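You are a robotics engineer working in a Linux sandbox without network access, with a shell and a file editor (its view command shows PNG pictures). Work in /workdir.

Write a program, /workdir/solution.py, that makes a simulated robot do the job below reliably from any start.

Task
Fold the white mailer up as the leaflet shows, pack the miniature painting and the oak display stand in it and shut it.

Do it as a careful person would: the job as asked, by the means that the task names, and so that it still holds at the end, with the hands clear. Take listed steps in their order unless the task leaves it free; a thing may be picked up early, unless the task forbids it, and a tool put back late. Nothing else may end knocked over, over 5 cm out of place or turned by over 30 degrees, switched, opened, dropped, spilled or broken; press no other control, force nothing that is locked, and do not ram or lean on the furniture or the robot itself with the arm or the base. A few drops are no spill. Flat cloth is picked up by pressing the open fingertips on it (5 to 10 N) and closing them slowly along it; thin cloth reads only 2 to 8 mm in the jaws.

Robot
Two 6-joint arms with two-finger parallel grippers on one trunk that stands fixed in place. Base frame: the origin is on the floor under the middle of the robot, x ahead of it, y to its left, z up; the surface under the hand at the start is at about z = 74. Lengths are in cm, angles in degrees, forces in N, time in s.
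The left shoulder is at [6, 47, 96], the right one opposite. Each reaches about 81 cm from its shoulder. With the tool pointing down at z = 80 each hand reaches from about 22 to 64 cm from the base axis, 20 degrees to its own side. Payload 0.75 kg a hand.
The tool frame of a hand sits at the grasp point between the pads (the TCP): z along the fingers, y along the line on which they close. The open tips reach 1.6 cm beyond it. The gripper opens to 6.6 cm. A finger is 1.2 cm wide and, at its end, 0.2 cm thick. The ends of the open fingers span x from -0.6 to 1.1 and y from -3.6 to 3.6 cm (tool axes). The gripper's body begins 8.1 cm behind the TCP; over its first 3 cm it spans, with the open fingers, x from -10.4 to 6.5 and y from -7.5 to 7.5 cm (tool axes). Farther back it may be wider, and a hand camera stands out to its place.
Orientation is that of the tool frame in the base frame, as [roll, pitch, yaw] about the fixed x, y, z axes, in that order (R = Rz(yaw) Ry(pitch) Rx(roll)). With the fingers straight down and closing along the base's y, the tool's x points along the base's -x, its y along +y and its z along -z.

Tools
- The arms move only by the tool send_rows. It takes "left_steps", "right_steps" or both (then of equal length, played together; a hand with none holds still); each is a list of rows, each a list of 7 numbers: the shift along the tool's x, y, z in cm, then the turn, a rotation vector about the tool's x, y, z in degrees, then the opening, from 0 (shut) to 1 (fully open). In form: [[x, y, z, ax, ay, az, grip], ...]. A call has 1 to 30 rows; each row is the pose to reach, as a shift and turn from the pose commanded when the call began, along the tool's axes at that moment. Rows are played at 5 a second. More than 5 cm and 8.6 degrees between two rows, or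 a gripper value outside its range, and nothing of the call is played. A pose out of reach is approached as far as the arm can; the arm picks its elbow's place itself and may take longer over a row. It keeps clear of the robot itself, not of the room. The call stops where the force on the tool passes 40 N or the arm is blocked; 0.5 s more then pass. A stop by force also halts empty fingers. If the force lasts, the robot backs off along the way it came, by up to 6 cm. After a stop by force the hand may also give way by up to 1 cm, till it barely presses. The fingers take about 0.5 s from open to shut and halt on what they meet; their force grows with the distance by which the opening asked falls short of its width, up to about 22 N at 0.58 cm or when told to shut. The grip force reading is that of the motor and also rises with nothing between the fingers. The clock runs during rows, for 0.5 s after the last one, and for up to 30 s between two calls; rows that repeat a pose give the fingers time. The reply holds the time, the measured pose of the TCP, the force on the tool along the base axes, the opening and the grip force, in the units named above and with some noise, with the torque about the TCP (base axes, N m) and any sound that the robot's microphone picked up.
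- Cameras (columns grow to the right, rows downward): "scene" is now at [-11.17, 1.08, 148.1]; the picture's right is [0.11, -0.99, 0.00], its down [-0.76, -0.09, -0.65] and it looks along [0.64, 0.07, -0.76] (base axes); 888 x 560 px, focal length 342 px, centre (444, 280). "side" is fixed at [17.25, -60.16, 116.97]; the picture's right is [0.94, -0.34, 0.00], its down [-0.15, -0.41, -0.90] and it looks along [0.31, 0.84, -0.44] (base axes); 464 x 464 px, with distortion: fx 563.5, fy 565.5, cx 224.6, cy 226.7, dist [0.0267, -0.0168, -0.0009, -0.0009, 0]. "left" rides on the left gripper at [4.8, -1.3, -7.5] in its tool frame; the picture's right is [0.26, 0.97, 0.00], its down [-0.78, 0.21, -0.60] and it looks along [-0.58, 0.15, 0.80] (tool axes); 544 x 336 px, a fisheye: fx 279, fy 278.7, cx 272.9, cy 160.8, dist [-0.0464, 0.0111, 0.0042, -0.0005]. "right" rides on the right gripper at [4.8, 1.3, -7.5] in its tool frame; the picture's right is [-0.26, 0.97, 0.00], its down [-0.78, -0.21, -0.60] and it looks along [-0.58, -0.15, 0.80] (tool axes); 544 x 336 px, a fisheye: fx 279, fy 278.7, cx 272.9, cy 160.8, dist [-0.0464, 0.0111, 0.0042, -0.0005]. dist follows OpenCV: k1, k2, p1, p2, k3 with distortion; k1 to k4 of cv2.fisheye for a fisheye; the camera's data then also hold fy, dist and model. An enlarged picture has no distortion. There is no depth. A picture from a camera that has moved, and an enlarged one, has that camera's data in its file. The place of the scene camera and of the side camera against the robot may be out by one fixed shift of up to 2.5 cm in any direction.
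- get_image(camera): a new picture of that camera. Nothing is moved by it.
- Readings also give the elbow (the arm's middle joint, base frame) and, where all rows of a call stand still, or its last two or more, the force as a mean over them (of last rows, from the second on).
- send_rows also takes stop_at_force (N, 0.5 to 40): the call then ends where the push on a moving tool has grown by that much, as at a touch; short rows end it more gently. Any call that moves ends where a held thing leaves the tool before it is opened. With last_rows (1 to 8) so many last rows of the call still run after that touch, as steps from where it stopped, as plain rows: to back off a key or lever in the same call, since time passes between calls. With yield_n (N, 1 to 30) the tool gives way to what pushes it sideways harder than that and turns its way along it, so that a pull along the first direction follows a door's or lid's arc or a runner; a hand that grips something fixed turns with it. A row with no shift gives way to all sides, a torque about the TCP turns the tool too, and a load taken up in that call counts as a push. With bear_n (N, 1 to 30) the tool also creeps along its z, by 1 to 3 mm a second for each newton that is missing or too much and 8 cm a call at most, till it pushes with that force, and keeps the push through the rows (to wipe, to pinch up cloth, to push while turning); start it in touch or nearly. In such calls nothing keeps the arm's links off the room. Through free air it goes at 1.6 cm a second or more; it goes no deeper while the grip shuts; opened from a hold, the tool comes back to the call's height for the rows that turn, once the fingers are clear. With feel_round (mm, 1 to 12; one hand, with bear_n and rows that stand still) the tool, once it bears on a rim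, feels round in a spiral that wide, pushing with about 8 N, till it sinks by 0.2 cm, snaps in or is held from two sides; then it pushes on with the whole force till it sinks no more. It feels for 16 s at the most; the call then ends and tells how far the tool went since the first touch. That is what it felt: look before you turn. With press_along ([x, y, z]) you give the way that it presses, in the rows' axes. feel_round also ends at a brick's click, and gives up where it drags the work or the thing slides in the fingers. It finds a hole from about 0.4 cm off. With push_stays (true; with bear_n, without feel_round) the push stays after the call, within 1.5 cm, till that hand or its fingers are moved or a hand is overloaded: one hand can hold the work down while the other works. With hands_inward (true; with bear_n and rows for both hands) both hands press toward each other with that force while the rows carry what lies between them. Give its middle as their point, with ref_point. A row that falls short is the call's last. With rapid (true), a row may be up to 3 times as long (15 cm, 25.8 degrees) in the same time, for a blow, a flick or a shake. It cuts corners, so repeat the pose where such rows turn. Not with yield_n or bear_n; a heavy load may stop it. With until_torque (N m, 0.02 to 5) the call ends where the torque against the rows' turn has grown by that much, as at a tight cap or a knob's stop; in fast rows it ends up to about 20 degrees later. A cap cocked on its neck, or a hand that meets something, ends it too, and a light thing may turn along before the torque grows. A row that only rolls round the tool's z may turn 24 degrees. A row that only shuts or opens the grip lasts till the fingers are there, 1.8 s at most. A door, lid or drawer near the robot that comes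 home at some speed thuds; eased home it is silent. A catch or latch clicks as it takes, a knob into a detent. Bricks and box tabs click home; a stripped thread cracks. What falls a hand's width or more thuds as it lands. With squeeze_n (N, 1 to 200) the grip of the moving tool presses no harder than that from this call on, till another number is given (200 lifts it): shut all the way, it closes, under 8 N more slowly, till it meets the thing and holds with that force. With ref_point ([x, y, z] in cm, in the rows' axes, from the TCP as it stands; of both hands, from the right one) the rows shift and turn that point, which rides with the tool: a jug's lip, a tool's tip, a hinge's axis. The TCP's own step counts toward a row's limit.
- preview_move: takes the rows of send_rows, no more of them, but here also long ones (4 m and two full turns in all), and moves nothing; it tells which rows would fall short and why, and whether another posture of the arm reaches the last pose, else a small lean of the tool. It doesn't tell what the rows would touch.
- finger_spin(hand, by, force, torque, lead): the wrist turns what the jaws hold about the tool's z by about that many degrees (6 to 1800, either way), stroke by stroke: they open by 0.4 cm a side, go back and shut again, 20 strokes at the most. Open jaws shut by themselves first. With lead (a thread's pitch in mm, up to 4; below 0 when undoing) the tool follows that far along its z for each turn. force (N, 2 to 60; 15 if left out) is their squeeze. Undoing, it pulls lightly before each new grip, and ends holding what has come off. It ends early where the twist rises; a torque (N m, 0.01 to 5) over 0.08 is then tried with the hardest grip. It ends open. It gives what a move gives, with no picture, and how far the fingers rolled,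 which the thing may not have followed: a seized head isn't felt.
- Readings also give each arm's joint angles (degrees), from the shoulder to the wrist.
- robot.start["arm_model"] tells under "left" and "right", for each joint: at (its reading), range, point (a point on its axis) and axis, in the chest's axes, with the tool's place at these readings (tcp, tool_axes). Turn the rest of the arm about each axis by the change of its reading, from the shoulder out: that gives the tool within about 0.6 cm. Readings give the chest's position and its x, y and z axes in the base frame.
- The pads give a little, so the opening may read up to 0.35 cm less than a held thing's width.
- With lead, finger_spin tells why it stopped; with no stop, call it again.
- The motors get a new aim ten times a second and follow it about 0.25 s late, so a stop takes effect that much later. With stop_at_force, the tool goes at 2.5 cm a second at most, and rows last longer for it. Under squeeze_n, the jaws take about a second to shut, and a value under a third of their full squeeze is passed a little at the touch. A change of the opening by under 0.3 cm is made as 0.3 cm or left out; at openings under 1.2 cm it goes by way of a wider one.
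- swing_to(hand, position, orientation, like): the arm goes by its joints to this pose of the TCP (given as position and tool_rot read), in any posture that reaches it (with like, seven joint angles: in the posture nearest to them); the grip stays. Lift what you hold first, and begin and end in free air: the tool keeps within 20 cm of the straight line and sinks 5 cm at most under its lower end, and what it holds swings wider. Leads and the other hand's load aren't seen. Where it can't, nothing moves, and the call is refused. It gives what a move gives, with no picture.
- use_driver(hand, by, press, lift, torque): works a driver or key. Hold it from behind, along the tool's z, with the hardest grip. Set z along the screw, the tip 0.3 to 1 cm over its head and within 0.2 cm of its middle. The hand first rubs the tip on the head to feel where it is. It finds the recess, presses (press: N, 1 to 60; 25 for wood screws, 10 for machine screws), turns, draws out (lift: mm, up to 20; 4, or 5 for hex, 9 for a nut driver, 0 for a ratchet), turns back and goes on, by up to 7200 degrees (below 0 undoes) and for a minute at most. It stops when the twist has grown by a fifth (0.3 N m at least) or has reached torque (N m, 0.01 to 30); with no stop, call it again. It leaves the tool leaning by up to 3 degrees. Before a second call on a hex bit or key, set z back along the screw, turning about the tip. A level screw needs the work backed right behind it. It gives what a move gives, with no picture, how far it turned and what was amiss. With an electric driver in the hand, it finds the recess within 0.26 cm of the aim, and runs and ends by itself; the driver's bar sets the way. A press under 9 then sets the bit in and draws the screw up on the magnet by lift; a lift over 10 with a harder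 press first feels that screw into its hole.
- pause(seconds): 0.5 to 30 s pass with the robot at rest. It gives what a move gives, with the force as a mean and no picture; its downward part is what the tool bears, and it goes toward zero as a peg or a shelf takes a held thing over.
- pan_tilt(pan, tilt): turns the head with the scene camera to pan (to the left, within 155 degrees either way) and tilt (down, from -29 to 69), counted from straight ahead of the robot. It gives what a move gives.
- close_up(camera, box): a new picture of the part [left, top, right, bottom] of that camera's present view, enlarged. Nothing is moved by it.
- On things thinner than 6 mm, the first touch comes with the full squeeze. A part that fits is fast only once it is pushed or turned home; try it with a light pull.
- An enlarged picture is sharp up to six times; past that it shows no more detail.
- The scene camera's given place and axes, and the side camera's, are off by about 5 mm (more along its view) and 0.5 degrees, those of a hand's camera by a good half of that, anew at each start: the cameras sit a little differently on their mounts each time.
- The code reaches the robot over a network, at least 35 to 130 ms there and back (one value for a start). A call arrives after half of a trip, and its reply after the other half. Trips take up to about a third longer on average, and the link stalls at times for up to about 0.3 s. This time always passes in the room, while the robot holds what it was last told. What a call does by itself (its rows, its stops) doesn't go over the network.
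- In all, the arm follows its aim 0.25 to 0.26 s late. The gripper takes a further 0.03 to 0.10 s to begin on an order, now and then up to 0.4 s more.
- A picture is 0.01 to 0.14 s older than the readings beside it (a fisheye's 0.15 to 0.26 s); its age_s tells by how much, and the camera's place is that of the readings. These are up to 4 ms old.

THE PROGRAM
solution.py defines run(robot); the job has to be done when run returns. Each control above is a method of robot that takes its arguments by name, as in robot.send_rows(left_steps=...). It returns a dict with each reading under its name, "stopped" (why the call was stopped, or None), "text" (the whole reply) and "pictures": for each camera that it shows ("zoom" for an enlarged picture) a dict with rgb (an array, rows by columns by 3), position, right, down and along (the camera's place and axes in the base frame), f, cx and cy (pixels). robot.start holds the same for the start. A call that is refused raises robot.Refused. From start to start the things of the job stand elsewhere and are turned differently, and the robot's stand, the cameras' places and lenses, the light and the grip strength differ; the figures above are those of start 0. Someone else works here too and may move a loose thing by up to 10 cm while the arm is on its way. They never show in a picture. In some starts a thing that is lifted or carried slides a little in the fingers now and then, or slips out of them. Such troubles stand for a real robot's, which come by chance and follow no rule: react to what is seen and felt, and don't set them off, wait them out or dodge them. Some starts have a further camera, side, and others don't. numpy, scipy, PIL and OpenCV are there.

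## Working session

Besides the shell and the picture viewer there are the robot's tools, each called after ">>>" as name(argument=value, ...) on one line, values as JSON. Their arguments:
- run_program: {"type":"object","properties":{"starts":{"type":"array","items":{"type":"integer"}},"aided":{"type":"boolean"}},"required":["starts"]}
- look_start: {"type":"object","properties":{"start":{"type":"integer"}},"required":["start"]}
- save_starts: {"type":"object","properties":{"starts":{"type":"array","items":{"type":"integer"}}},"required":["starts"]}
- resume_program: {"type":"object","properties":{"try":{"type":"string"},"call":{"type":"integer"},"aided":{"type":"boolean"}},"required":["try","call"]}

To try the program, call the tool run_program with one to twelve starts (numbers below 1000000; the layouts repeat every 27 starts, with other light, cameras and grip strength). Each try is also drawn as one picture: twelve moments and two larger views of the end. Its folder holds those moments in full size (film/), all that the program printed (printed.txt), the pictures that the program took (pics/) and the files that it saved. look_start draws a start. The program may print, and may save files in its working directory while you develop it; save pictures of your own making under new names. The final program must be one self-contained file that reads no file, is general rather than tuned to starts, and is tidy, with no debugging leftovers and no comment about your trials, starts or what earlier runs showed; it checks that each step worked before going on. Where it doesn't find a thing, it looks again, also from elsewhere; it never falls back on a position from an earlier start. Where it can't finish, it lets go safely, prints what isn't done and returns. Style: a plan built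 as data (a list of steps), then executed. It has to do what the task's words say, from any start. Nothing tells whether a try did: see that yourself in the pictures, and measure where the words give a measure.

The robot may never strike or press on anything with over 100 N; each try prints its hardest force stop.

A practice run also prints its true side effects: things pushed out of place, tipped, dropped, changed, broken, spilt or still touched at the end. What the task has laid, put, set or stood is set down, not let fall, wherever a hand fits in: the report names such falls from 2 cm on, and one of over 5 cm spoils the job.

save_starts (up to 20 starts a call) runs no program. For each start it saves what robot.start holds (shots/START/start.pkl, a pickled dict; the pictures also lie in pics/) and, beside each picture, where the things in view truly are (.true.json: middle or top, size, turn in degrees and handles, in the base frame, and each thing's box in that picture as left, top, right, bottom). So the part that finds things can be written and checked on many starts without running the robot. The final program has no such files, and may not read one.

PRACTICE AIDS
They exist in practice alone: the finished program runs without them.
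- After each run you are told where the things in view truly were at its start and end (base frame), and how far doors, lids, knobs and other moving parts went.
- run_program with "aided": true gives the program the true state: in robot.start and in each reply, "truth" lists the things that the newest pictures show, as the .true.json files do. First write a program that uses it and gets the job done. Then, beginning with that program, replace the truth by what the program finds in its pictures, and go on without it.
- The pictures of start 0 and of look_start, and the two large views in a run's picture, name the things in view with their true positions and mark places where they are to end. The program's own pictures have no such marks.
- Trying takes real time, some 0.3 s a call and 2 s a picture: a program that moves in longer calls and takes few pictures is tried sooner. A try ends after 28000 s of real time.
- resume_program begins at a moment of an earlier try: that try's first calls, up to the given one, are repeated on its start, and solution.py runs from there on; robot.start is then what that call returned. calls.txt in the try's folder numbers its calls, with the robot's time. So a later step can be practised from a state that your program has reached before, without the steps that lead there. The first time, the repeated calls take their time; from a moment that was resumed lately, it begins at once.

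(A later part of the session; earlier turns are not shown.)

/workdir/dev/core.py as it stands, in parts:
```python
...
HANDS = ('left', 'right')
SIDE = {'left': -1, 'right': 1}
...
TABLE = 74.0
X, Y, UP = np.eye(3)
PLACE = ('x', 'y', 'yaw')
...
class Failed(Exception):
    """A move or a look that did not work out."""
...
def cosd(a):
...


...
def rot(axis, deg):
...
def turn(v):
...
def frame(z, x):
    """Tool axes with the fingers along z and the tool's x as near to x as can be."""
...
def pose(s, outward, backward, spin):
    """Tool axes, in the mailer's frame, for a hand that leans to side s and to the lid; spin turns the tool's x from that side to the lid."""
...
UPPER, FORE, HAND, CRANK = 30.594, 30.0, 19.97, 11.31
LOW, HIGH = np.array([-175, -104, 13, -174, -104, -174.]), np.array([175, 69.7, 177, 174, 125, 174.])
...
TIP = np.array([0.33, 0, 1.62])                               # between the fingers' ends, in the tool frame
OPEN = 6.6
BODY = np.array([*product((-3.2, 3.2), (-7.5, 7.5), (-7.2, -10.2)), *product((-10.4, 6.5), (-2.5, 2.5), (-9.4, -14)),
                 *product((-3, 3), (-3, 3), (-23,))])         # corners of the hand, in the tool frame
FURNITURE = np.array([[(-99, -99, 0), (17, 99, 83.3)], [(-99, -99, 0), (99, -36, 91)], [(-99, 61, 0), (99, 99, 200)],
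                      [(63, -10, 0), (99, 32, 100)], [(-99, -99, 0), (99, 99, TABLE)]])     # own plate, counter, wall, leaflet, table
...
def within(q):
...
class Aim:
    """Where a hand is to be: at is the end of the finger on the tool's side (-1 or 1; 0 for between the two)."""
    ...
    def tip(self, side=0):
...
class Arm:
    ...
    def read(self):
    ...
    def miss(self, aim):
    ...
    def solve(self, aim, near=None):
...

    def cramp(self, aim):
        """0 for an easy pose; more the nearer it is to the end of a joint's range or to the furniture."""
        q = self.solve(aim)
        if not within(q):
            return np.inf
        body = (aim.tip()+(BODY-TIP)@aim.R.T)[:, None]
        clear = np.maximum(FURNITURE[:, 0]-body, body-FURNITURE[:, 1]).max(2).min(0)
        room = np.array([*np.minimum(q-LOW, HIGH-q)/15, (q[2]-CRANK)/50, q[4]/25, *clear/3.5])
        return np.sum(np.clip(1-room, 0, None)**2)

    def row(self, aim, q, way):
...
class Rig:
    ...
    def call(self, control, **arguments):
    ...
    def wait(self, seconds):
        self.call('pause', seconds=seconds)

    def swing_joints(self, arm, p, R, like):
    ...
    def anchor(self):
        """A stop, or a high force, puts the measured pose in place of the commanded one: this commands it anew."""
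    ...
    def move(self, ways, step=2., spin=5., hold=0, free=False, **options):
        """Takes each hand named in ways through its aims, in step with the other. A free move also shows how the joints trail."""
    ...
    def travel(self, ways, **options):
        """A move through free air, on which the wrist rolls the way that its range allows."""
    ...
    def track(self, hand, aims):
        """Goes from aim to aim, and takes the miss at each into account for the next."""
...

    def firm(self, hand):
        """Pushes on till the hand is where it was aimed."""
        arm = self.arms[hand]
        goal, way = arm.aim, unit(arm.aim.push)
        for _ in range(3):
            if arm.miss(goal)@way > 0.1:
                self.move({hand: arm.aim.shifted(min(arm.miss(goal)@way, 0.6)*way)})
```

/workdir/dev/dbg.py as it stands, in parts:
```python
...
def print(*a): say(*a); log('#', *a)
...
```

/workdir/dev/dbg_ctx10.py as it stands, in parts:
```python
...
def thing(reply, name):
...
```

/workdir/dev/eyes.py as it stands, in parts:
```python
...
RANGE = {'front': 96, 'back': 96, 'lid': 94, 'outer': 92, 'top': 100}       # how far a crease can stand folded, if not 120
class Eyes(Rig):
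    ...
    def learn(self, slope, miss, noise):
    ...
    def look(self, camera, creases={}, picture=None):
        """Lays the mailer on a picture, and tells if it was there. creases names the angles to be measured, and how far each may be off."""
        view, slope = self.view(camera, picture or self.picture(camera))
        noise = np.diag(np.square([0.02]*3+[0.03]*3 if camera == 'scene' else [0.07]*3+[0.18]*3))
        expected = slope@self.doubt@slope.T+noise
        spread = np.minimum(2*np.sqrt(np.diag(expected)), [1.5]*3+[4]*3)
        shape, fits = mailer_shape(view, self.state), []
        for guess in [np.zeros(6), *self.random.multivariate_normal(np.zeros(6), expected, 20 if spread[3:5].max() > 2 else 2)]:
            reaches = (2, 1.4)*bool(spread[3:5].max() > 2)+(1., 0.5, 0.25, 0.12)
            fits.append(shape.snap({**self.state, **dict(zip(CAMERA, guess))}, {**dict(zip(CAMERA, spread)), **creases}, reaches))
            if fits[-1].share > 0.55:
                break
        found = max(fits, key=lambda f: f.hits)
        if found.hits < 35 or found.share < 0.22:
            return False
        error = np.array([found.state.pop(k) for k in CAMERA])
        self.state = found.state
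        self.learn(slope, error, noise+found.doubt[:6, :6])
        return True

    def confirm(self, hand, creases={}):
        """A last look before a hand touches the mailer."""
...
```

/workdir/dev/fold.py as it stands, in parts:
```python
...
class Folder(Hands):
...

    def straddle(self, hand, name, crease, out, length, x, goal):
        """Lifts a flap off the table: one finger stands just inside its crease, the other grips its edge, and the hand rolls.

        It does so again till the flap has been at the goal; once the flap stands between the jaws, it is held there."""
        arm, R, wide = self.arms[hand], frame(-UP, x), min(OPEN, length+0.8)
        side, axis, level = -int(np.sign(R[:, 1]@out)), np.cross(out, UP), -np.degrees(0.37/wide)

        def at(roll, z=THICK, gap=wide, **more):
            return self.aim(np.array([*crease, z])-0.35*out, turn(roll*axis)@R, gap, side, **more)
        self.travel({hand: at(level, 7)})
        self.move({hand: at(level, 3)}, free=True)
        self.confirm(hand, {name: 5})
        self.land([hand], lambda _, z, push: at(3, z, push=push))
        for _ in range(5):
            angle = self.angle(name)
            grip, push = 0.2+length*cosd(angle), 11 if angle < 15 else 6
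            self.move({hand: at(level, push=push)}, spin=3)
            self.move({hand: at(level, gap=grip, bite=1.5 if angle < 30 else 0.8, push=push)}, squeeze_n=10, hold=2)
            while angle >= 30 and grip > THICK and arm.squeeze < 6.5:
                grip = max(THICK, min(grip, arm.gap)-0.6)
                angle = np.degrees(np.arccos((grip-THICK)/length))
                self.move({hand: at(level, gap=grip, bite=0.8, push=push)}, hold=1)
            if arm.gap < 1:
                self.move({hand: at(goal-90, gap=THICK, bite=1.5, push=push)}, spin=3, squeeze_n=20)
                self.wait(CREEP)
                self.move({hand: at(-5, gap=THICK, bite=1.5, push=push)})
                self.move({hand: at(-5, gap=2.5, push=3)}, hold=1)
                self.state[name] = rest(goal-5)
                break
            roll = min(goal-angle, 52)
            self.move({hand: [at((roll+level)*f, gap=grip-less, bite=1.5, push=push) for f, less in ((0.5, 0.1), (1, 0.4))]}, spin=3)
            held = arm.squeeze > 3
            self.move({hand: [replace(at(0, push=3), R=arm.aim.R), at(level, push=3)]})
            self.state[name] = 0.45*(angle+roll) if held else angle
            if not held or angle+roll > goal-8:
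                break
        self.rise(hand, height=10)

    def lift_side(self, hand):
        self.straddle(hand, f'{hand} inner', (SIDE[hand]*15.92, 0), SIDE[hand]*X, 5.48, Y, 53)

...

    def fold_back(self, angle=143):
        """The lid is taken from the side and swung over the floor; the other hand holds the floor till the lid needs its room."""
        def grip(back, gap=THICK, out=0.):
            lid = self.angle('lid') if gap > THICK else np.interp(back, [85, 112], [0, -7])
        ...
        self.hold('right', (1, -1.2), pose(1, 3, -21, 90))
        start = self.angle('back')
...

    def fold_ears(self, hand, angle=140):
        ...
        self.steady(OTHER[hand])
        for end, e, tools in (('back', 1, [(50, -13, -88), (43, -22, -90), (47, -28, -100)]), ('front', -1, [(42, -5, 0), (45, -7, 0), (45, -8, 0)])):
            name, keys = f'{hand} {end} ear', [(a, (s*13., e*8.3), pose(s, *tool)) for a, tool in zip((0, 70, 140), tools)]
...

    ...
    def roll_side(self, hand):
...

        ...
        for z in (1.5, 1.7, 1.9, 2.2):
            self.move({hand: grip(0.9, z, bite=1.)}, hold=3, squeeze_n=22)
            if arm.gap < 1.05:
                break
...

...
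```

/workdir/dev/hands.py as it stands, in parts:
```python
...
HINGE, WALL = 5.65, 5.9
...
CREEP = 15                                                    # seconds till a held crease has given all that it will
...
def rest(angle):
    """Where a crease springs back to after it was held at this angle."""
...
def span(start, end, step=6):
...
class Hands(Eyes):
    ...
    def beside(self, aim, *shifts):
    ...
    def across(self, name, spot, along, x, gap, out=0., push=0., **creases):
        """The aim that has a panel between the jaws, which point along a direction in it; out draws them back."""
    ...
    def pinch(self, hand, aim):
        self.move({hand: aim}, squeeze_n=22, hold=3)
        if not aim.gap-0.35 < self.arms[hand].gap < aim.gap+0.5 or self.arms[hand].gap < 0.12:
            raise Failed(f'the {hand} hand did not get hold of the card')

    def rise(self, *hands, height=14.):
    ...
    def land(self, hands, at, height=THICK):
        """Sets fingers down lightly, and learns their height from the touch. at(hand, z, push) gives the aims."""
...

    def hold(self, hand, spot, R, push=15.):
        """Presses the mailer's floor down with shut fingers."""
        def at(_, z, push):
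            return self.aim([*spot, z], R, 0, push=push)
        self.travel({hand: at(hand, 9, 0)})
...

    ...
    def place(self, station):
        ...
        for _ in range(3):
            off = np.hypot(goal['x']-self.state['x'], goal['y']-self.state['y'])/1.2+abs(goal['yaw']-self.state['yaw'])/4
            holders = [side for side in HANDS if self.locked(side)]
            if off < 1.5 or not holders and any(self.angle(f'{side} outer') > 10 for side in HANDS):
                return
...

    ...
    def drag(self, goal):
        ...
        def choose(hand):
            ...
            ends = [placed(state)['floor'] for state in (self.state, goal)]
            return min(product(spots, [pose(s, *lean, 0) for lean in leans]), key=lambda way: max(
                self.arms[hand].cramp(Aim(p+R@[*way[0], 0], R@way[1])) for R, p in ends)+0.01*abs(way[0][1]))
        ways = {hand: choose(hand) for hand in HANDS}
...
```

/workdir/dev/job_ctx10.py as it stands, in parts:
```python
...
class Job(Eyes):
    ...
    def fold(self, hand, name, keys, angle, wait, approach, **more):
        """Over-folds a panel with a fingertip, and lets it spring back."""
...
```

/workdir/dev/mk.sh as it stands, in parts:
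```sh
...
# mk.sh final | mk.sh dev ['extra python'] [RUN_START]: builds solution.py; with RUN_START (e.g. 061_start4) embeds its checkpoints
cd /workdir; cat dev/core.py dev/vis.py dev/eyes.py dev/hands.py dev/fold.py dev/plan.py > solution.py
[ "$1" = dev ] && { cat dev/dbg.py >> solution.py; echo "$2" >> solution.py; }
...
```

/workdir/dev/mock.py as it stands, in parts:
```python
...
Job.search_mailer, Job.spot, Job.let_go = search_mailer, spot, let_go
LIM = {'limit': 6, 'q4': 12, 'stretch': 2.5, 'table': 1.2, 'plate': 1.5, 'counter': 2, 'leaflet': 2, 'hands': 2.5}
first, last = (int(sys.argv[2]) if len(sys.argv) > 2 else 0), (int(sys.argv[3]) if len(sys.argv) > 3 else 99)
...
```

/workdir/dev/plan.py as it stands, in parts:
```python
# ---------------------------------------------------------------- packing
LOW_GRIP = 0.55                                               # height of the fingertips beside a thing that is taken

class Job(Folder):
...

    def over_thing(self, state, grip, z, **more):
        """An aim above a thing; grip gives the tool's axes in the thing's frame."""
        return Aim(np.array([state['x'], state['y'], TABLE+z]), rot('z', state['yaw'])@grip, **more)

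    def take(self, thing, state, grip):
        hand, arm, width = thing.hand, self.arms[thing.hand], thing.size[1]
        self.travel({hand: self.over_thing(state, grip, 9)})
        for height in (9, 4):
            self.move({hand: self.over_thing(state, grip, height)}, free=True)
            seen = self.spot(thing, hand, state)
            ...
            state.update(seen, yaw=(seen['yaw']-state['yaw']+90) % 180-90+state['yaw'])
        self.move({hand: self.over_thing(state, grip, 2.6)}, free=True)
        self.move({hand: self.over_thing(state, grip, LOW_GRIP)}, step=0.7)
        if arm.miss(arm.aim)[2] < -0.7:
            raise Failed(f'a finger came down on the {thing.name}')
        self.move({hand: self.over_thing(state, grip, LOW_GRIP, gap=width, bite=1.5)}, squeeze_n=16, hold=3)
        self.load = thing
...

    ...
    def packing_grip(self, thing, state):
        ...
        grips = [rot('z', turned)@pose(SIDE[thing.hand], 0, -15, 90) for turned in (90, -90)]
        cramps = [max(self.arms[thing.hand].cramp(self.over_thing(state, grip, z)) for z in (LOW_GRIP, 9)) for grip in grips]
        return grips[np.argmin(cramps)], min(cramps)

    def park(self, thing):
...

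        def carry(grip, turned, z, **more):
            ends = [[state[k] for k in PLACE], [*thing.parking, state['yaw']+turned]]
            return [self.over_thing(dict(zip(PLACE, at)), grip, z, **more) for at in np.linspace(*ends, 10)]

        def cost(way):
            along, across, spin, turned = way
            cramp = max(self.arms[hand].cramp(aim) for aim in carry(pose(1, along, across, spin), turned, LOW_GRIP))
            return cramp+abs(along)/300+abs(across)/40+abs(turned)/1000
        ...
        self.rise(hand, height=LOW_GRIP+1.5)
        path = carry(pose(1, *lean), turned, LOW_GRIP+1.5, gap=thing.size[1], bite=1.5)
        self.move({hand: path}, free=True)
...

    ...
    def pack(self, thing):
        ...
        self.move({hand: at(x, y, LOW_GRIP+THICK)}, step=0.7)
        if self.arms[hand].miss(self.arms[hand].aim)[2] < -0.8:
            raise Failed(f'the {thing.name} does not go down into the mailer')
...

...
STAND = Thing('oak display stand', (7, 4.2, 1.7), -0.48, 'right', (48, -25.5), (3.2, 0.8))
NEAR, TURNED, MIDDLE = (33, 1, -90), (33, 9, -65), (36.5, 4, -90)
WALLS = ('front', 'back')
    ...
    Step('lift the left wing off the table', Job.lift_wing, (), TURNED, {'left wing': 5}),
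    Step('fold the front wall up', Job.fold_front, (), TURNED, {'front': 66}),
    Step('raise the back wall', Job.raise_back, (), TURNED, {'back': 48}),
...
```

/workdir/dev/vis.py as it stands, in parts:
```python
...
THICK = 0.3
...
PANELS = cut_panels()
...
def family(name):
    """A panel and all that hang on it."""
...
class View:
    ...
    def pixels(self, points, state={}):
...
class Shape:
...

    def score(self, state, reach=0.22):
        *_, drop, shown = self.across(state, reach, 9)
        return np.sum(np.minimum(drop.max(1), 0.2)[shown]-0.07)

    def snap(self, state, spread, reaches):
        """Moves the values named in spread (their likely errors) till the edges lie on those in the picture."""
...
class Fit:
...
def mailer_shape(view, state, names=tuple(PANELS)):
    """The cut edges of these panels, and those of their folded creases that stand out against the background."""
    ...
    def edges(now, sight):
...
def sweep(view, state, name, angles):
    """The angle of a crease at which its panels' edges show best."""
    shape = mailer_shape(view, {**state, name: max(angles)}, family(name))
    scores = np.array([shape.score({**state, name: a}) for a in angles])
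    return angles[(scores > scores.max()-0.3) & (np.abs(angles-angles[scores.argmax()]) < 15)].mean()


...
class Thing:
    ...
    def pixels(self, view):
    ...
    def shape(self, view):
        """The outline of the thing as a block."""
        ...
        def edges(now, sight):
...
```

```bash
cd /workdir && sed -n '/== 1/,$p' runs/061_start3/log.txt | cut -c1-170 | head -40
```

```text
== 1 move the stand clear of the folding t=54
  spot#15 stand scene 60.26,-10.69,85.99 52 0.62 true 60.1,-10.6,74.8,86
60 take:2 r 25.19,16.06,9.04 m-0.0,0.3,-0.0 gap6.6 g0 F6,-26,2 
61 take:4 r 25.16,16.24,9.00 m0.0,0.1,0.0 gap6.6 g0 F7,-26,2 
  spot#16 stand right 60.07,-10.93,85.69 54 0.73 true 60.1,-10.6,74.8,86
64 take:4 r 25.25,16.01,4.05 m0.1,0.1,-0.1 gap6.6 g0 F-2,7,6 
  spot#17 stand right 60.08,-10.94,85.67 62 0.84 true 60.1,-10.6,74.8,86
66 take:9 r 25.37,16.21,2.71 m0.0,-0.1,-0.1 gap6.6 g0 F7,-25,5 
67 take:10 r 25.37,16.22,0.69 m0.0,-0.1,-0.1 gap6.6 g0 F5,-22,7 
68 take:13 r 25.25,15.99,0.49 m0.1,0.1,0.1 gap4.27 g15 F-1,7,0 stand 59.8,-10.6,74.9,85
70 rise:2 r 25.47,15.74,1.49 m-0.1,0.3,0.6 gap4.2 g16 F-6,28,-10 stand 59.6,-10.9,75.9,84 tilt2
70 park:20 r 25.47,15.74,1.49 m-0.1,0.3,0.6 gap4.2 g16 F-6,28,-10 
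# Try 1 to move the stand clear of the folding: the right hand cannot reach [ 54.  -18.2  76. ]
71 set_down:9 r 25.36,16.04,0.62 m0.0,0.0,-0.1 gap4.2 g16 F7,-24,5 stand 59.9,-10.7,75.1,84 tilt3
72 let_go:2 r 25.31,16.17,0.70 m0.1,-0.1,-0.1 gap6.6 g0 F7,-27,6 stand 59.9,-10.7,74.8,85
73 let_go:3 r 25.35,15.99,3.22 m0.0,0.1,0.3 gap6.6 g0 F-7,28,-9 
75 rise:2 r 25.41,16.14,11.73 m-0.0,-0.1,0.3 gap6.6 g0 F0,-4,-8 
76 withdraw:5 r 25.38,16.15,11.93 m0.0,-0.0,-0.2 gap6.6 g0 F3,-8,-0 
77 withdraw:11 r 27.47,14.71,16.21 m0.1,-0.0,0.3 gap6.6 g0 F-8,29,-1 
78 withdraw:11 r 27.49,14.61,16.21 m0.0,0.1,0.3 gap6.6 g0 F-6,22,-2 
79 withdraw:11 r 27.53,14.91,20.41 m0.0,-0.2,0.1 gap6.6 g0 F1,-3,-8 
  look#18 scene ok 409 0.99 err -0.01,-0.00,0.00,-0.00,0.00,0.01 at 38.82,10.30,-77.32 off 0.2,-0.3,-0.3
  spot#19 stand scene 60.07,-10.76,85.02 61 0.73 true 59.9,-10.7,74.8,85
86 take:2 r 25.05,16.18,9.22 m0.2,-0.1,-0.2 gap6.6 g0 F8,-27,-0 
87 take:4 r 25.00,16.23,9.14 m0.2,-0.1,-0.1 gap6.6 g0 F-5,17,2 
  spot#20 stand right None true 59.9,-10.7,74.8,85
# Try 2 to move the stand clear of the folding: the oak display stand is not where it was
90 withdraw:5 r 25.00,16.22,9.13 m0.0,0.0,-0.0 gap6.6 g0 F-0,1,0 
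91 withdraw:11 r 27.20,14.53,13.53 m-0.0,0.2,0.4 gap6.6 g0 F-7,27,-3 
92 withdraw:11 r 27.19,14.64,13.75 m-0.0,0.1,0.2 gap6.6 g0 F5,-23,-1 
93 withdraw:11 r 27.25,14.72,17.66 m-0.1,0.0,0.2 gap6.6 g0 F1,-3,-8 
  look#21 scene ok 409 0.99 err -0.01,-0.00,0.00,-0.00,-0.00,0.01 at 38.82,10.31,-77.32 off 0.2,-0.3,-0.3
  spot#22 stand scene 60.05,-10.78,85.59 70 0.83 true 59.9,-10.7,74.8,85
100 take:2 r 25.39,16.18,8.97 m-0.2,-0.1,0.0 gap6.6 g0 F7,-28,1 
101 take:4 r 25.35,15.86,8.28 m-0.1,0.2,0.7 gap6.6 g0 F-8,32,-5 
  spot#23 stand right None true 59.9,-10.7,74.8,85
# Try 3 to move the stand clear of the folding: the oak display stand is not where it was
103 withdraw:5 r 25.30,15.89,8.38 m0.0,-0.0,-0.0 gap6.6 g0 F-4,11,0 
104 withdraw:11 r 27.43,14.48,12.84 m0.0,-0.0,0.3 gap6.6 g0 F-7,27,-3 
105 withdraw:11 r 27.45,14.38,12.81 m0.0,0.1,0.3 gap6.6 g0 F-6,24,-4 
```

View /workdir/runs/061_start3/pics/092_right.png

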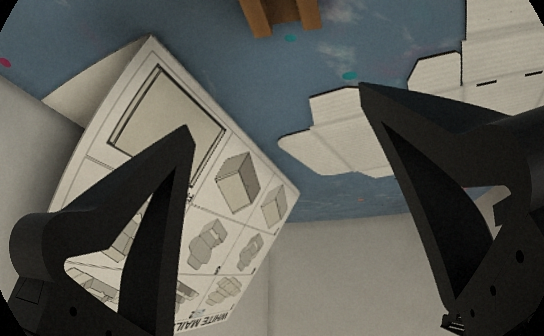

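```bash
cd /workdir && cat > dev/tools.py <<'E'
import json, glob, os, pickle
for _n in ('core', 'vis', 'eyes'): exec(open(f'/workdir/dev/{_n}.py').read())
np.set_printoptions(precision=2, suppress=True, linewidth=200)
def load(png):
    d = json.load(open(png[:-4]+'.json')); d['rgb'] = cv2.imread(png)[..., ::-1].copy(); return d
def draw(shape, state, scale=1.5, reach=0.12):
    view = shape.view; px, _, _, _, drop, shown = shape.across(state, reach)
    im = cv2.resize(view.rgb[..., ::-1].astype(np.uint8), None, fx=scale, fy=scale, interpolation=cv2.INTER_CUBIC)
    for p, on, vis in zip(px, drop.max(1) > 0.12, shown):
        if vis: cv2.circle(im, tuple(int(v) for v in (p*scale-0.5)*16), 22, (0, 200, 0) if on else (0, 0, 255), -1, cv2.LINE_AA, 4)
    return im
def grid(ims, cols, w):
    ims = [cv2.resize(i, (w, int(w*ims[0].shape[0]/ims[0].shape[1])), interpolation=cv2.INTER_AREA) for i in ims]
    while len(ims) % cols: ims.append(ims[0]*0)
    cv2.imwrite('/workdir/tmp/a.png', np.vstack([np.hstack(ims[i:i+cols]) for i in range(0, len(ims), cols)]))
def files(run):
    """look number -> picture file"""
    calls = [l.split() for l in open(f'/workdir/runs/{run}/calls.txt') if l[0].isdigit()]
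    return [c for c in calls if 'get_image' in ' '.join(c) or 'close_up' in ' '.join(c)]
def shot(run, n, cls=None):
    """(eyes as they were before that look, picture, record)"""
    s = pickle.load(open(f'/workdir/runs/{run}/shots.pkl', 'rb'))[n]
    class R: start = s['last']
    e = (cls or Eyes)(R); own, scene, arms = pickle.loads(s['job']); e.__dict__.update(own)
    for h, d in arms.items(): e.arms[h].__dict__.update({**d, 'aim': Aim(**d['aim'])})
    pic = load(picfile(run, n)); e.picture = lambda *a: pic
    return e, pic, s
E
grep -E "get_image|close_up" runs/061_start6/calls.txt | sed -n 50,58p | cut -c1-150; ls runs/061_start6/pics | grep png | tail -32 | tr '\n' ' '; ls runs/061_start6/pics | grep -c png;  head -3 runs/061_start6/calls.txt
```

```text
318 517.2 s close_up
324 526.5 s get_image
342 599.2 s close_up
348 608.4 s get_image
372 664.2 s close_up
377 672.3 s get_image
389 713.3 s close_up
392 715.7 s close_up
397 723.9 s get_image
174_zoom.png 179_left.png 189_zoom.png 197_left.png 207_zoom.png 210_zoom.png 216_left.png 225_zoom.png 230_left.png 240_zoom.png 243_zoom.png 249_left.png 275_zoom.png 281_right.png 303_zoom.png 309_left.png 319_zoom.png 322_right.png 340_zoom.png 346_right.png 362_zoom.png 368_left.png 389_zoom.png 395_right.png 420_zoom.png 426_right.png 439_zoom.png 442_zoom.png 447_right.png 466_zoom.png 471_right.png 489_zoom.png 65
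1 1.1 s pause
2 1.9 s swing_to
3 2.7 s swing_to
```

```bash
cd /workdir && cat >> dev/tools.py <<'E'
def picfile(run, n):
    fs = sorted((f for f in glob.glob(f'/workdir/runs/{run}/pics/*.png') if not os.path.basename(f).startswith('000')), key=lambda f: int(os.path.basename(f).split('_')[0]))
    return fs[n-1]
E
python3 - <<'E'
exec(open('/workdir/dev/tools.py').read())
e,pic,s=shot('061_start6',56); print(picfile('061_start6',56), s['camera'], {k:round(v,1) for k,v in e.state.items()})
v=e.view('scene',pic)[0]
st={**e.state,'front':60,'x':37.10,'y':4.72,'yaw':-89.05}
sh=mailer_shape(v,{**st,'left front ear':119},['left front ear'])
print([(a,round(sh.score({**st,'left front ear':a}),2)) for a in range(-4,120,6)])
ims=[]
for a in (-1,86):
    im=draw(mailer_shape(v,{**st,'left front ear':a}),{**st,'left front ear':a},2)
    ims.append(im[350:950,450:1350])
grid(ims,2,800)
E
```

```text
/workdir/runs/061_start6/pics/439_zoom.png scene {'x': np.float64(37.0), 'y': np.float64(4.5), 'yaw': np.float64(-88.4), 'left inner': np.float64(20.7), 'right inner': np.float64(21.1), 'left wing': np.float64(12.7), 'front': np.float64(62.2), 'back': np.float64(71.1), 'lid': np.float64(1.0), 'right back ear': np.float64(81.1), 'right front ear': np.float64(84.4), 'left back ear': np.float64(81.0), 'left front ear': 84.0}
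[(-4, np.float32(-1.09)), (2, np.float32(-0.47)), (8, np.float32(-0.53)), (14, np.float32(-0.66)), (20, np.float32(-0.87)), (26, np.float32(-0.87)), (32, np.float32(-0.97)), (38, np.float32(-1.0)), (44, np.float32(-1.01)), (50, np.float32(-0.87)), (56, np.float32(-0.74)), (62, np.float32(-0.78)), (68, np.float32(-0.56)), (74, np.float32(-0.5)), (80, np.float32(0.06)), (86, np.float32(1.22)), (92, np.float32(0.82)), (98, np.float32(0.1)), (104, np.float32(-0.2)), (110, np.float32(-0.2)), (116, np.float32(0.02))]
```

View /workdir/tmp/a.png

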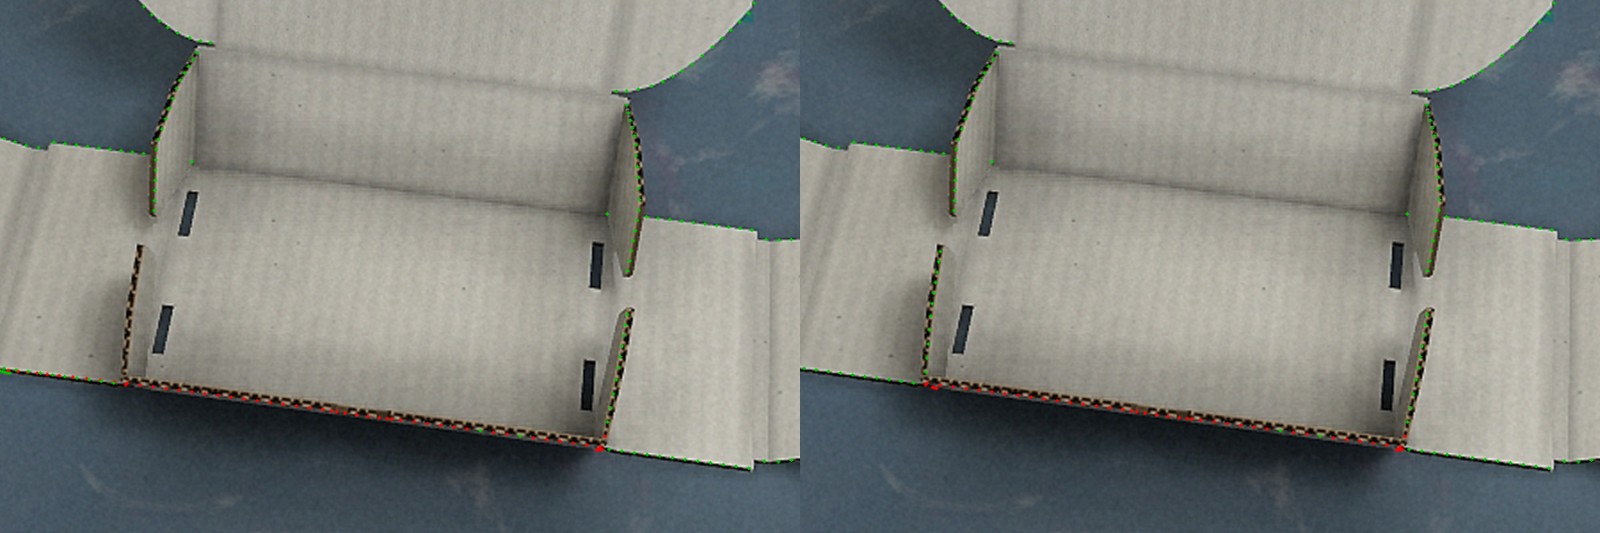

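```bash
cd /workdir && python3 - <<'E'
exec(open('/workdir/dev/tools.py').read())
e,pic,s=shot('061_start6',56)
creases=['front','back','left front ear','left back ear']
view,state=e.view('scene',pic)[0],e.state
still=[n for n in PANELS if not any(n in family(c) for c in creases)]
state=mailer_shape(view,state,still).snap(state,dict(x=1.,y=1.,yaw=4.),(2,1.4,1,.5,.3)).state
print(still,[round(state[k],2) for k in PLACE])
for name in creases:
    angles=np.arange(-4,RANGE.get(name.split()[-1],120),1.5)
    shape=mailer_shape(view,{**state,name:max(angles)},family(name))
    sc=np.array([shape.score({**state,name:a}) for a in angles])
    state[name]=sweep(view,state,name,angles); print(name,state[name],' '.join(f'{a:.0f}:{v:.1f}' for a,v in zip(angles,sc) if v>sc.max()-1.2))
E
```

```text
['floor', 'left outer', 'left top', 'left inner', 'right outer', 'right top', 'right inner'] [np.float64(37.1), np.float64(4.71), np.float64(-89.03)]
front 57.5 58:7.3
back 71.75 70:15.7 71:16.3 72:16.6
left front ear -1.0 -4:1.4 -2:1.4 -1:1.4 0:1.4 2:1.4 4:0.7 5:0.3 82:0.3 83:0.8 84:1.2 86:1.2 88:1.2 89:1.2 90:1.2 92:0.9 94:0.5 95:0.3 118:0.2 119:0.2
left back ear 81.5 78:2.4 80:2.4 82:2.5 83:2.5 84:2.5
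```

```bash
cd /workdir && grep -n "def pack" -A28 dev/job_ctx10.py | cut -c1-220; grep -n -i "paint\|stand" runs/056_start4/printed.txt | cut -c1-220 | head -20; python3 - <<'E'
import json
t=json.load(open('/workdir/shots/4/pics/000_scene.true.json'))
t=t if isinstance(t,list) else next(v for v in t.values() if isinstance(v,list))
for k in t:
    if 'now' not in k: print(k)
E
```

```text
481:    def pack(self, hand, centre, yaw, width, place):
482-        arm = self.arms[hand]; s = SIDE[hand]; R = pose(s, 0, -15, 90)
483-        ways = [rot('z', yaw+turned-90)@R for turned in (0, 180)]
484-        def room(R):
485-            q = arm.solve(Aim(centre+0.55*UP, R))
486-            return -99 if q is None else np.minimum(q-LOW, HIGH-q).min()
487-        take = max(ways, key=room)
488-        self.travel({hand: Aim(centre+8*UP, take)}); self.move({hand: Aim(centre+2.5*UP, take)}, free=True); self.act({hand: Aim(centre+0.55*UP, take)}, step=0.7)
489-        self.act({hand: Aim(centre+0.55*UP, take, width, bite=1.)}, squeeze_n=14, hold=3); rep(self, 'taken', hand)
490-        self.rise(hand, height=10)
491-        def at(y, z, gap=width, bite=1.):
492-            return self.aim([place[0], y, z], R, gap, bite=bite)
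493-        self.travel({hand: [replace(at(-4, 10), at=self.origin+self.axes@[s*19, -4, 10]), at(-3, 10)]}); self.move({hand: at(place[1], 7.5)}, step=1., free=True); rep(self, 'over', hand)
494-        self.act({hand: at(place[1], 0.85)}, step=0.7); rep(self, 'set', hand)
495-        self.act({hand: at(place[1], 0.85, width+0.6, 0.)}, hold=2); self.act({hand: at(place[1], 4, width+0.6, 0.)}, step=1.); self.move({hand: at(place[1]-2, 12, width+0.6, 0.)}); self.aside(hand)
{'name': 'white mailer', 'centre': [36.2, 12.9, 74.1], 'size': [18.6, 11.3, 0.3], 'yaw': -126.0, 'tilt': 0, 'foot_top_z': [74.0, 74.3], 'box': [492, 272, 573, 348]}
{'name': 'miniature painting', 'centre': [35.5, 42.6, 74.9], 'size': [10.0, 5.0, 1.8], 'yaw': -35.0, 'tilt': 0, 'foot_top_z': [74.0, 75.8], 'box': [404, 243, 446, 272]}
{'name': 'white mailer inside', 'top': [36.5, 12.7, 74.3], 'size': [14.2, 8.6], 'yaw': -126.0}
{'name': 'oak display stand', 'centre': [43.8, -13.6, 74.8], 'size': [7.0, 4.2, 1.7], 'yaw': -30.0, 'tilt': 0, 'foot_top_z': [74.0, 75.7], 'box': [634, 319, 673, 350]}
```

```bash
cd /workdir && ls runs | tr '\n' ' ' | tail -c 400; echo; head -30 runs/056_start4/printed.txt | cut -c1-200; grep -n "pack(" runs/056_start4/solution.py runs/053_start4/solution.py | cut -c1-260
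```

```text
rt4 033_start4 034_start4 035_start4 036_start4 037_start4 038_start4 039_start4 040_start4 041_start4 042_start4 043_start4 044_start4 045_start4 046_start4 047_start4 048_start4 049_start4 050_start4 051_start4 052_start4 053_start4 054_start4 055_start4 056_start4 057_start4 058_start4 059_start0 059_start1 059_start5 059_start6 060_start4 061_start0 061_start1 061_start3 061_start5 061_start6 
resumed after out 738.3 738.3
== packL
taken l: [-37.48   2.5    0.47] miss0.2 gap 4.93 g12 F[0. 1. 0.] box 36.4,4.5,-84 Lin=100 LlidW=14 Lout=90 Ltop=79 Rin=100 Rout=90 Rtop=80 f=90
over l: [-2.6   0.38  7.35] miss0.2 gap 4.93 g13 F[-15.  -7.   2.] box 36.4,4.5,-84 b=89
set l: [-2.43  0.54  0.88] miss0.2 gap 4.93 g12 F[-1.  0.  4.] box 36.4,4.5,-84 
look scene [-0.01 -0.    0.    0.01  0.    0.01] [ 36.67   4.94 -84.3 ] lid=-1~0 139/223
in box [-2.88  0.3   1.1 ] -90.0 0
   box 36.4,4.5,-84 LfE=90
== packR
taken r: [33.15  8.05  0.35] miss0.2 gap 4.17 g13 F[-1.  3. -2.] box 36.4,4.5,-84 
over r: [3.25 0.94 7.47] miss0.1 gap 4.16 g12 F[ 21. -15.   1.] box 36.4,4.5,-84 
set r: [3.07 0.95 0.75] miss0.2 gap 4.16 g12 F[ 5. -4.  9.] box 36.4,4.5,-84 
look scene [ 0.   -0.08  0.    0.01 -0.    0.1 ] [ 36.67   5.02 -84.39] lid=-1~0 133/223
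in box [2.75 1.32 1.  ] 91.0 0
   box 36.4,4.6,-84 
== tuck
holds l: [-8.99 -2.4   3.61] miss0.0 gap 0.85 g19 F[ 6.  1. 10.] box 36.3,5.0,-85 
in r: [ 5.59  5.8  20.01] miss0.1 gap 3.96 g0 F[  9. -15.   4.] box 36.3,5.0,-85 
pinch r: [ 5.44  5.74 19.86] miss0.3 gap 0.2 g26 F[-8. 17. -2.] box 36.3,5.0,-85 
half r: [ 5.34  2.92 18.86] miss0.4 gap 0.21 g26 F[-2.  4.  5.] box 36.5,5.1,-84 lid=5 tuck=48
over r: [ 5.34  2.47 16.22] miss0.5 gap 0.2 g26 F[  5. -13.   7.] box 36.5,5.1,-84 tuck=104
back r: [ 5.37  3.32 18.93] miss0.3 gap 0.2 g26 F[-0. -1. -3.] box 36.4,5.1,-84 lid=2 tuck=48
out r: [12.44  2.52 19.82] miss0.1 gap 3.0 g0 F[-7. 14. -9.] box 36.4,5.1,-84 
   box 36.4,5.1,-84 
== bendR
look left [ 0.12  0.12  0.03 -0.08 -0.01  0.02] [ 36.55   4.92 -84.36] lid=1~1 tuck=48~1 left wing=13~3 right wing=-0~1 47/216
on side l: [-8.92 -0.83  6.39] miss0.2 gap 0.0 g0 F[ 1.  4. 13.] box 36.4,5.1,-84 
swung r: [16.38  5.54 15.05] miss0.2 gap 4.0 g0 F[  4. -15.   5.] box 36.3,5.1,-84 
in r: [10.74  5.48 12.51] miss0.2 gap 4.0 g0 F[  7. -14.   5.] box 36.3,5.1,-84 
pinch r: [10.87  5.67 12.44] miss0.1 gap 0.21 g26 F[-6. 13.  1.] box 36.3,5.1,-84 
runs/056_start4/solution.py:930:    def pack(self, hand, centre, yaw, width, place):
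runs/056_start4/solution.py:1053:         ('packL', lambda j: (resync(j), pack(j, 'left', 'miniature painting', 5., (-2.6, 0.45)))), ('packR', lambda j: pack(j, 'right', 'oak display stand', 4.2, (3.2, 0.8))),
runs/056_start4/solution.py:1062:def pack(j, hand, name, width, place):
runs/056_start4/solution.py:1064:    j.pack(hand, np.array([*t['centre'][:2], TABLE]), t['yaw'], width, place); j.disturbed(0.5, 2); j.look('scene', lid=4)
runs/053_start4/solution.py:891:    def pack(self, hand, centre, yaw, width, place):
runs/053_start4/solution.py:1013:         ('packL', lambda j: pack(j, 'left', 'miniature painting', 5., (-2.6, 0.45))), ('packR', lambda j: pack(j, 'right', 'oak display stand', 4.2, (3.2, 0.8))),
runs/053_start4/solution.py:1019:def pack(j, hand, name, width, place):
runs/053_start4/solution.py:1021:    j.pack(hand, np.array([*t['centre'][:2], TABLE]), t['yaw'], width, place); j.disturbed(0.5, 2); j.look('scene', lid=4)
```

```bash
cd /workdir && python3 - <<'E'
import re
def sub(f, a, b, n=1):
    s = open(f'dev/{f}.py').read(); assert s.count(a) >= 1, (f, a); assert n != 1 or s.count(a) == 1, (f, a, s.count(a)); open(f'dev/{f}.py', 'w').write(s.replace(a, b))
# cramp along a path
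sub('core', '''    def cramp(self, aim):
        """0 for an easy pose; more the nearer it is to the end of a joint's range or to the furniture."""
        q = self.solve(aim)
        if not within(q):
            return np.inf
        body = (aim.tip()+(BODY-TIP)@aim.R.T)[:, None]
        clear = np.maximum(FURNITURE[:, 0]-body, body-FURNITURE[:, 1]).max(2).min(0)
        room = np.array([*np.minimum(q-LOW, HIGH-q)/15, (q[2]-CRANK)/50, q[4]/25, *clear/3.5])
        return np.sum(np.clip(1-room, 0, None)**2)
''', '''    def cramp(self, *aims):
        """0 for an easy path; more the nearer it comes to the end of a joint's range or to the furniture."""
        q, worst = None, 0
        for aim in aims:
            q = self.solve(aim, q)
            if not within(q):
                return np.inf
            body = (aim.tip()+(BODY-TIP)@aim.R.T)[:, None]
            clear = np.maximum(FURNITURE[:, 0]-body, body-FURNITURE[:, 1]).max(2).min(0)
            room = np.array([*np.minimum(q-LOW, HIGH-q)/15, (q[2]-CRANK)/50, q[4]/25, *clear/3.5])
            worst = max(worst, np.sum(np.clip(1-room, 0, None)**2))
        return worst
''')
sub('core', '''        self.call('pause', seconds=seconds)
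''', '''        end = self.last['time']+seconds
        while self.call('pause', seconds=max(end-self.last['time'], 0.5))['stopped'] and self.last['time'] < end:
            self.anchor()
''')
sub('core', '''    def firm(self, hand):''', '''    def grip(self, hand, aim, squeeze):
        """Closes the jaws, and waits till they stand still."""
        self.move({hand: aim}, squeeze_n=squeeze, hold=3)
        for _ in range(5):
            gap = self.arms[hand].gap
            self.wait(0.5)
            if gap-self.arms[hand].gap < 0.1:
                break

    def firm(self, hand):''')
sub('hands', "        self.move({hand: aim}, squeeze_n=22, hold=3)\n", "        self.grip(hand, aim, 22)\n")
sub('hands', '''    def hold(self, hand, spot, R, push=15.):
        """Presses the mailer's floor down with shut fingers."""
        def at(_, z, push):
            return self.aim([*spot, z], R, 0, push=push)''', '''    def hold(self, hand, spot, R, push=15., gap=0.):
        """Presses the mailer's floor down with the fingertips."""
        def at(_, z, push):
            return self.aim([*spot, z], R, gap, push=push)''')
sub('hands', '''key=lambda way: max(
                self.arms[hand].cramp(Aim(p+R@[*way[0], 0], R@way[1])) for R, p in ends)+0.01*abs(way[0][1]))''',
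 '''key=lambda way: 0.01*abs(way[0][1])+self.arms[hand].cramp(
                *(Aim(p+R@[*way[0], 0], R@way[1]) for R, p in ends)))''')
# sweep: edges of other panels do not count
sub('vis', '''    def score(self, state, reach=0.22):
        *_, drop, shown = self.across(state, reach, 9)
        return np.sum(np.minimum(drop.max(1), 0.2)[shown]-0.07)
''', '''    def score(self, state, taken):
        """How well the edges show, leaving out those that fall on the pixels taken by other edges."""
        px, _, scale, _, drop, shown = self.across(state, 0.22, 9)
        free = np.linalg.norm(px[:, None]-taken, axis=2).min(1) > 0.35*scale
        return np.sum(np.minimum(drop.max(1), 0.2)[shown & free]-0.07)
''')
sub('vis', '''    scores = np.array([shape.score({**state, name: a}) for a in angles])
''', '''    others, *_, shown = mailer_shape(view, state, [n for n in PANELS if n not in family(name)]).edges(state, True)
    scores = np.array([shape.score({**state, name: a}, view.pixels(others[shown])) for a in angles])
    scores += 0.4*(np.abs(angles-state.get(name, 0)) < 12)
''')
sub('eyes', "self.learn(slope, error, noise+found.doubt[:6, :6])", "self.learn(slope, error, noise*max(1, 110/found.hits)**2+found.doubt[:6, :6])")
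# straddle
s = open('dev/fold.py').read()
a, b = s.index('    def straddle('), s.index('    def fold_back(')
s = s[:a]+'''    def straddle(self, hand, name, crease, out, length, x, goal):
        """Lifts a flap off the table: one finger stands just inside its crease, the other grips its edge, and the hand rolls.

        It does so again till the flap has been at the goal, or stands between the jaws."""
        arm, R, wide = self.arms[hand], frame(-UP, x), min(OPEN, length+0.8)
        side, axis, level = -int(np.sign(R[:, 1]@out)), np.cross(out, UP), -np.degrees(0.22/wide)

        def at(roll, z=THICK, gap=wide, **more):
            return self.aim(np.array([*crease, z])-0.35*out, turn(roll*axis)@R, gap, side, **more)
        self.travel({hand: at(level, 7)})
        self.move({hand: at(level, 3)}, free=True)
        self.confirm(hand, {name: 5})
        self.land([hand], lambda _, z, push: at(3, z, push=push))
        for _ in range(5):
            angle = self.angle(name)
            grip, push, bite = 0.2+length*cosd(angle), 16 if angle < 15 else 8, 0.7 if angle < 15 else 1.5 if angle < 30 else 0.8
            self.move({hand: at(level, push=push)}, spin=3)
            self.move({hand: at(level, gap=grip, bite=bite, push=push)}, squeeze_n=10, hold=2)
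            while angle >= 30 and grip > THICK and arm.squeeze < 6.5:
                grip = max(THICK, min(grip, arm.gap)-0.6)
                angle = np.degrees(np.arccos((grip-THICK)/length))
                self.move({hand: at(level, gap=grip, bite=bite, push=push)}, hold=1)
            if arm.gap < 1:
                self.state[name] = 85
                return
            roll = min(goal-angle, 52)+level
            self.move({hand: [at(roll*f, gap=grip-less, bite=more, push=push*ease)
                              for f, less, more, ease in ((0.3, 0.05, bite, 1), (0.6, 0.15, 1.5, 0.8), (1, 0.4, 1.5, 0.7))]}, spin=3)
            held = arm.squeeze > 3
            self.move({hand: [replace(at(0, push=3), R=arm.aim.R), at(level, push=3)]})
            self.state[name] = 0.45*(angle+roll) if held else angle
            if not held or angle+roll > goal-11:
                break
        self.rise(hand, height=10)

    def lift_side(self, hand):
        self.straddle(hand, f'{hand} inner', (SIDE[hand]*15.92, 0), SIDE[hand]*X, 5.48, Y, 53)

    def lift_wing(self):
        self.straddle('left', 'left wing', (-8.18, 17.6), -X, 4.92, Y, 40)

    def fold_front(self, angle=141):
        def grip(front, gap=THICK, out=0., push=5):
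            return self.across('front', (4, -HINGE-1.3), (0, 1), -X, gap, out, push, front=front)
        self.straddle('left', 'front', (4, -HINGE), -Y, WALL, -X, 180)
        if self.arms['left'].gap > 1:
            raise Failed('the front wall slipped from the fingers')
        self.move({'left': grip(88, 1., -1.1, 0)}, hold=1)
        self.move({'left': grip(88, 1., 0, 0)}, step=0.5)
        self.pinch('left', grip(88, push=0))
        self.move({'left': [grip(front) for front in span(90, angle)]}, spin=3)
        self.wait(CREEP)
        self.move({'left': [grip(front) for front in span(angle, 84)]})
        self.state['front'] = 82
        self.move({'left': grip(84, 2.5, push=0)}, hold=1)
        self.move({'left': grip(84, 2.5, 9, 0)})

    def raise_back(self, angle=100):
        """One finger slides in under the lifted wing, and raises the lid and with it the back wall."""
        def fork(twist, back, up):
            return frame([1, -back, -up], rot('x', twist)@-Y)

        def under(x, z, push=0.):
            return self.aim([x, 14.8, z], fork(0, 0, 0.65), OPEN, side, push)

        def arc(start, end):
            keys = [(back, (-7.7, 14.6), fork(*tool)) for back, *tool in ((18, 5, 0, 0.65), (40, 30, 0.1, 0.6), (65, 55, 0.15, 0.5), (100, 80, 0.05, 0.45))]
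            return self.arc('back', keys, start, end, gap=OPEN, side=side)
        side, start = -int(np.sign(fork(0, 0, 0.65)[2, 1])), self.angle('back')
        self.hold('right', (3, -1.6), pose(1, 0, -15, 90), 18, OPEN)
        self.travel({'left': under(-15, 5)})
        if start < 15:
            self.land(['left'], lambda _, z, push: under(-15, z, push), 0)
            self.track('left', [under(*at) for at in ((-15, 0.9), (-14, 0.7), (-12.3, 0.45), (-10.5, 0.35), (-8.9, 0.35), (-8.6, 1.5), (-7.9, 2.2))])
        else:
            self.move({'left': self.beside(arc(start-10, angle)[0], [-8, 0, 1], [0, 0, 0])})
        self.move({'left': arc(max(20, start-10), angle)}, step=1.)
        self.firm('left')
        self.wait(CREEP)
        self.state['back'] = rest(angle+4)
        self.move({'left': arc(angle, 45)+self.beside(arc(angle, 45)[-1], [-9, 0.5, 4])})
        self.rise(*HANDS)

'''+s[b:]
open('dev/fold.py', 'w').write(s)
sub('fold', "(('back', 1, [(50, -13, -88), (43, -22, -90), (47, -28, -100)]), ('front', -1, [(42, -5, 0), (45, -7, 0), (45, -8, 0)]))", "(('back', 1, [(50, -13, -88), (43, -22, -90), (47, -28, -100)]), ('front', -1, [(42, 0, 0), (45, -7, 0), (45, -8, 0)]))")
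sub('fold', "            self.move({hand: grip(0.9, z, bite=1.)}, hold=3, squeeze_n=22)\n", "            self.grip(hand, grip(0.9, z, bite=1.), 22)\n")
# packing
sub('plan', "LOW_GRIP = 0.55 ", "LOW_GRIP = 0.45 ")
sub('plan', '''    def over_thing(self, state, grip, z, **more):
        """An aim above a thing; grip gives the tool's axes in the thing's frame."""
        return Aim(np.array([state['x'], state['y'], TABLE+z]), rot('z', state['yaw'])@grip, **more)
''', '''    def over_thing(self, state, grip, out=0., up=0., **more):
        """The aim for taking a thing, drawn back by out and raised by up; grip gives the tool's axes in the thing's frame."""
        R = rot('z', state['yaw'])@grip
        return Aim(np.array([state['x'], state['y'], TABLE+LOW_GRIP+up])-out*R[:, 2], R, **more)
''')
sub('plan', '''        for height in (9, 4):
            self.move({hand: self.over_thing(state, grip, height)}, free=True)''', '''        for out in (8, 4):
            self.move({hand: self.over_thing(state, grip, out)}, free=True)''')
sub('plan', "self.travel({hand: self.over_thing(state, grip, 9)})", "self.travel({hand: self.over_thing(state, grip, 8, 3)})")
sub('plan', "self.over_thing(state, grip, 2.6)", "self.over_thing(state, grip, 2.2)")
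sub('plan', "self.over_thing(state, grip, LOW_GRIP)}", "self.over_thing(state, grip)}")
sub('plan', "self.move({hand: self.over_thing(state, grip, LOW_GRIP, gap=width, bite=1.5)}, squeeze_n=16, hold=3)", "self.grip(hand, self.over_thing(state, grip, gap=width, bite=1.5), 16)")
sub('plan', "cramps = [max(self.arms[thing.hand].cramp(self.over_thing(state, grip, z)) for z in (LOW_GRIP, 9)) for grip in grips]",
    "cramps = [self.arms[thing.hand].cramp(*(self.over_thing(state, grip, out) for out in (9, 0))) for grip in grips]")
sub('plan', "def carry(grip, turned, z, **more):", "def carry(grip, turned):")
sub('plan', "return [self.over_thing(dict(zip(PLACE, at)), grip, z, **more) for at in np.linspace(*ends, 10)]", "return [self.over_thing(dict(zip(PLACE, at)), grip, 0, 1.5, gap=thing.size[1], bite=1.5) for at in np.linspace(*ends, 12)]")
sub('plan', "cramp = max(self.arms[hand].cramp(aim) for aim in carry(pose(1, along, across, spin), turned, LOW_GRIP))", "cramp = self.arms[hand].cramp(*carry(pose(1, along, across, spin), turned))")
sub('plan', "path = carry(pose(1, *lean), turned, LOW_GRIP+1.5, gap=thing.size[1], bite=1.5)", "path = carry(pose(1, *lean), turned)")
sub('plan', "if self.arms[hand].miss(self.arms[hand].aim)[2] < -0.8:", "if self.arms[hand].miss(self.arms[hand].aim)[2] < -1.3:")
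sub('plan', "(36.5, 4, -90)", "(37.5, 4, -90)")
sub('plan', "{'front': 66}", "{'front': 72}")
sub('mock', "'plate': 1.5", "'plate': 2.5")
E
python3 dev/mock.py 4
```

```text
start 4 step 6 t=270: l table 0.7 rail@fold_front:9; l plate 1.6 rail@straddle:16
start 4 step 7 t=327: r plate 2.5 d405@hold:7
start 4 step 8 t=398: l plate 1.9 rail@drag:17; l leaflet 0.0 rail@fold_back:7
start 4 step 11 t=616: hands 1.9 @grip:2
start 4 step 12 t=665: r counter 1.6 rail@raise_side:5; hands 2.3 @roll_side:11
start 4 step 16 t=827: r q4 1.1 @bend_wing:20
start 4 step 17 t=880: l q4 4.4 @bend_wing:10
start 4 total 969
```

```bash
cd /workdir && python3 - <<'E'
exec(open('dev/sub.py').read()) if False else None
open('dev/sub.py','w').write('''def sub(f, a, b, n=1):
    s = open(f'/workdir/dev/{f}.py').read(); assert s.count(a) == n, (f, a, s.count(a)); open(f'/workdir/dev/{f}.py', 'w').write(s.replace(a, b))
def swap(f, first, last, new):
    s = open(f'/workdir/dev/{f}.py').read(); a = s.index(first); b = s.index(last, a+1); open(f'/workdir/dev/{f}.py', 'w').write(s[:a]+new+s[b:])
''')
exec(open('dev/sub.py').read())
sub('hands', '''            off = np.hypot(goal['x']-self.state['x'], goal['y']-self.state['y'])/1.2+abs(goal['yaw']-self.state['yaw'])/4
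''', '''            there = all(abs(goal[k]-self.state[k]) < room for k, room in zip(PLACE, (0.9, 2, 5)))
''')
sub('hands', "if off < 1.5 or not", "if there or not")
E
python3 dev/mock.py all 0 2 2>&1 | tail -30; sh dev/mk.sh dev
```

```text
start 0 step 0 t=42: r stretch 1.7 @anchor:4
start 1 step 0 t=42: r stretch 0.5 @anchor:4
start 2 step 0 t=42: r stretch 2.3 @anchor:4
start 3 step 1 t=67: r leaflet 1.3 d405@take:10
start 5 step 2 t=90: l plate 1.5 rail@take:10
start 6 step 0 t=42: r stretch 1.8 @anchor:4
start 7 step 0 t=42: r stretch 2.3 @anchor:4
start 8 step 0 t=42: r stretch 1.7 @anchor:4
start 9 step 0 t=42: r stretch 2.1 @anchor:4
start 11 step 0 t=42: r stretch 1.7 @anchor:4
start 12 step 1 t=69: r plate 2.1 d405@grip:2
start 13 step 0 t=42: r stretch 2.5 @anchor:4
start 18 step 0 t=42: r stretch 1.9 @anchor:4
start 19 step 2 t=91: l leaflet 1.7 d405@rise:2
start 20 step 0 t=42: r stretch 1.3 @anchor:4
start 24 step 0 t=42: r stretch 1.8 @anchor:4
start 25 step 0 t=42: r stretch 2.3 @anchor:4
```

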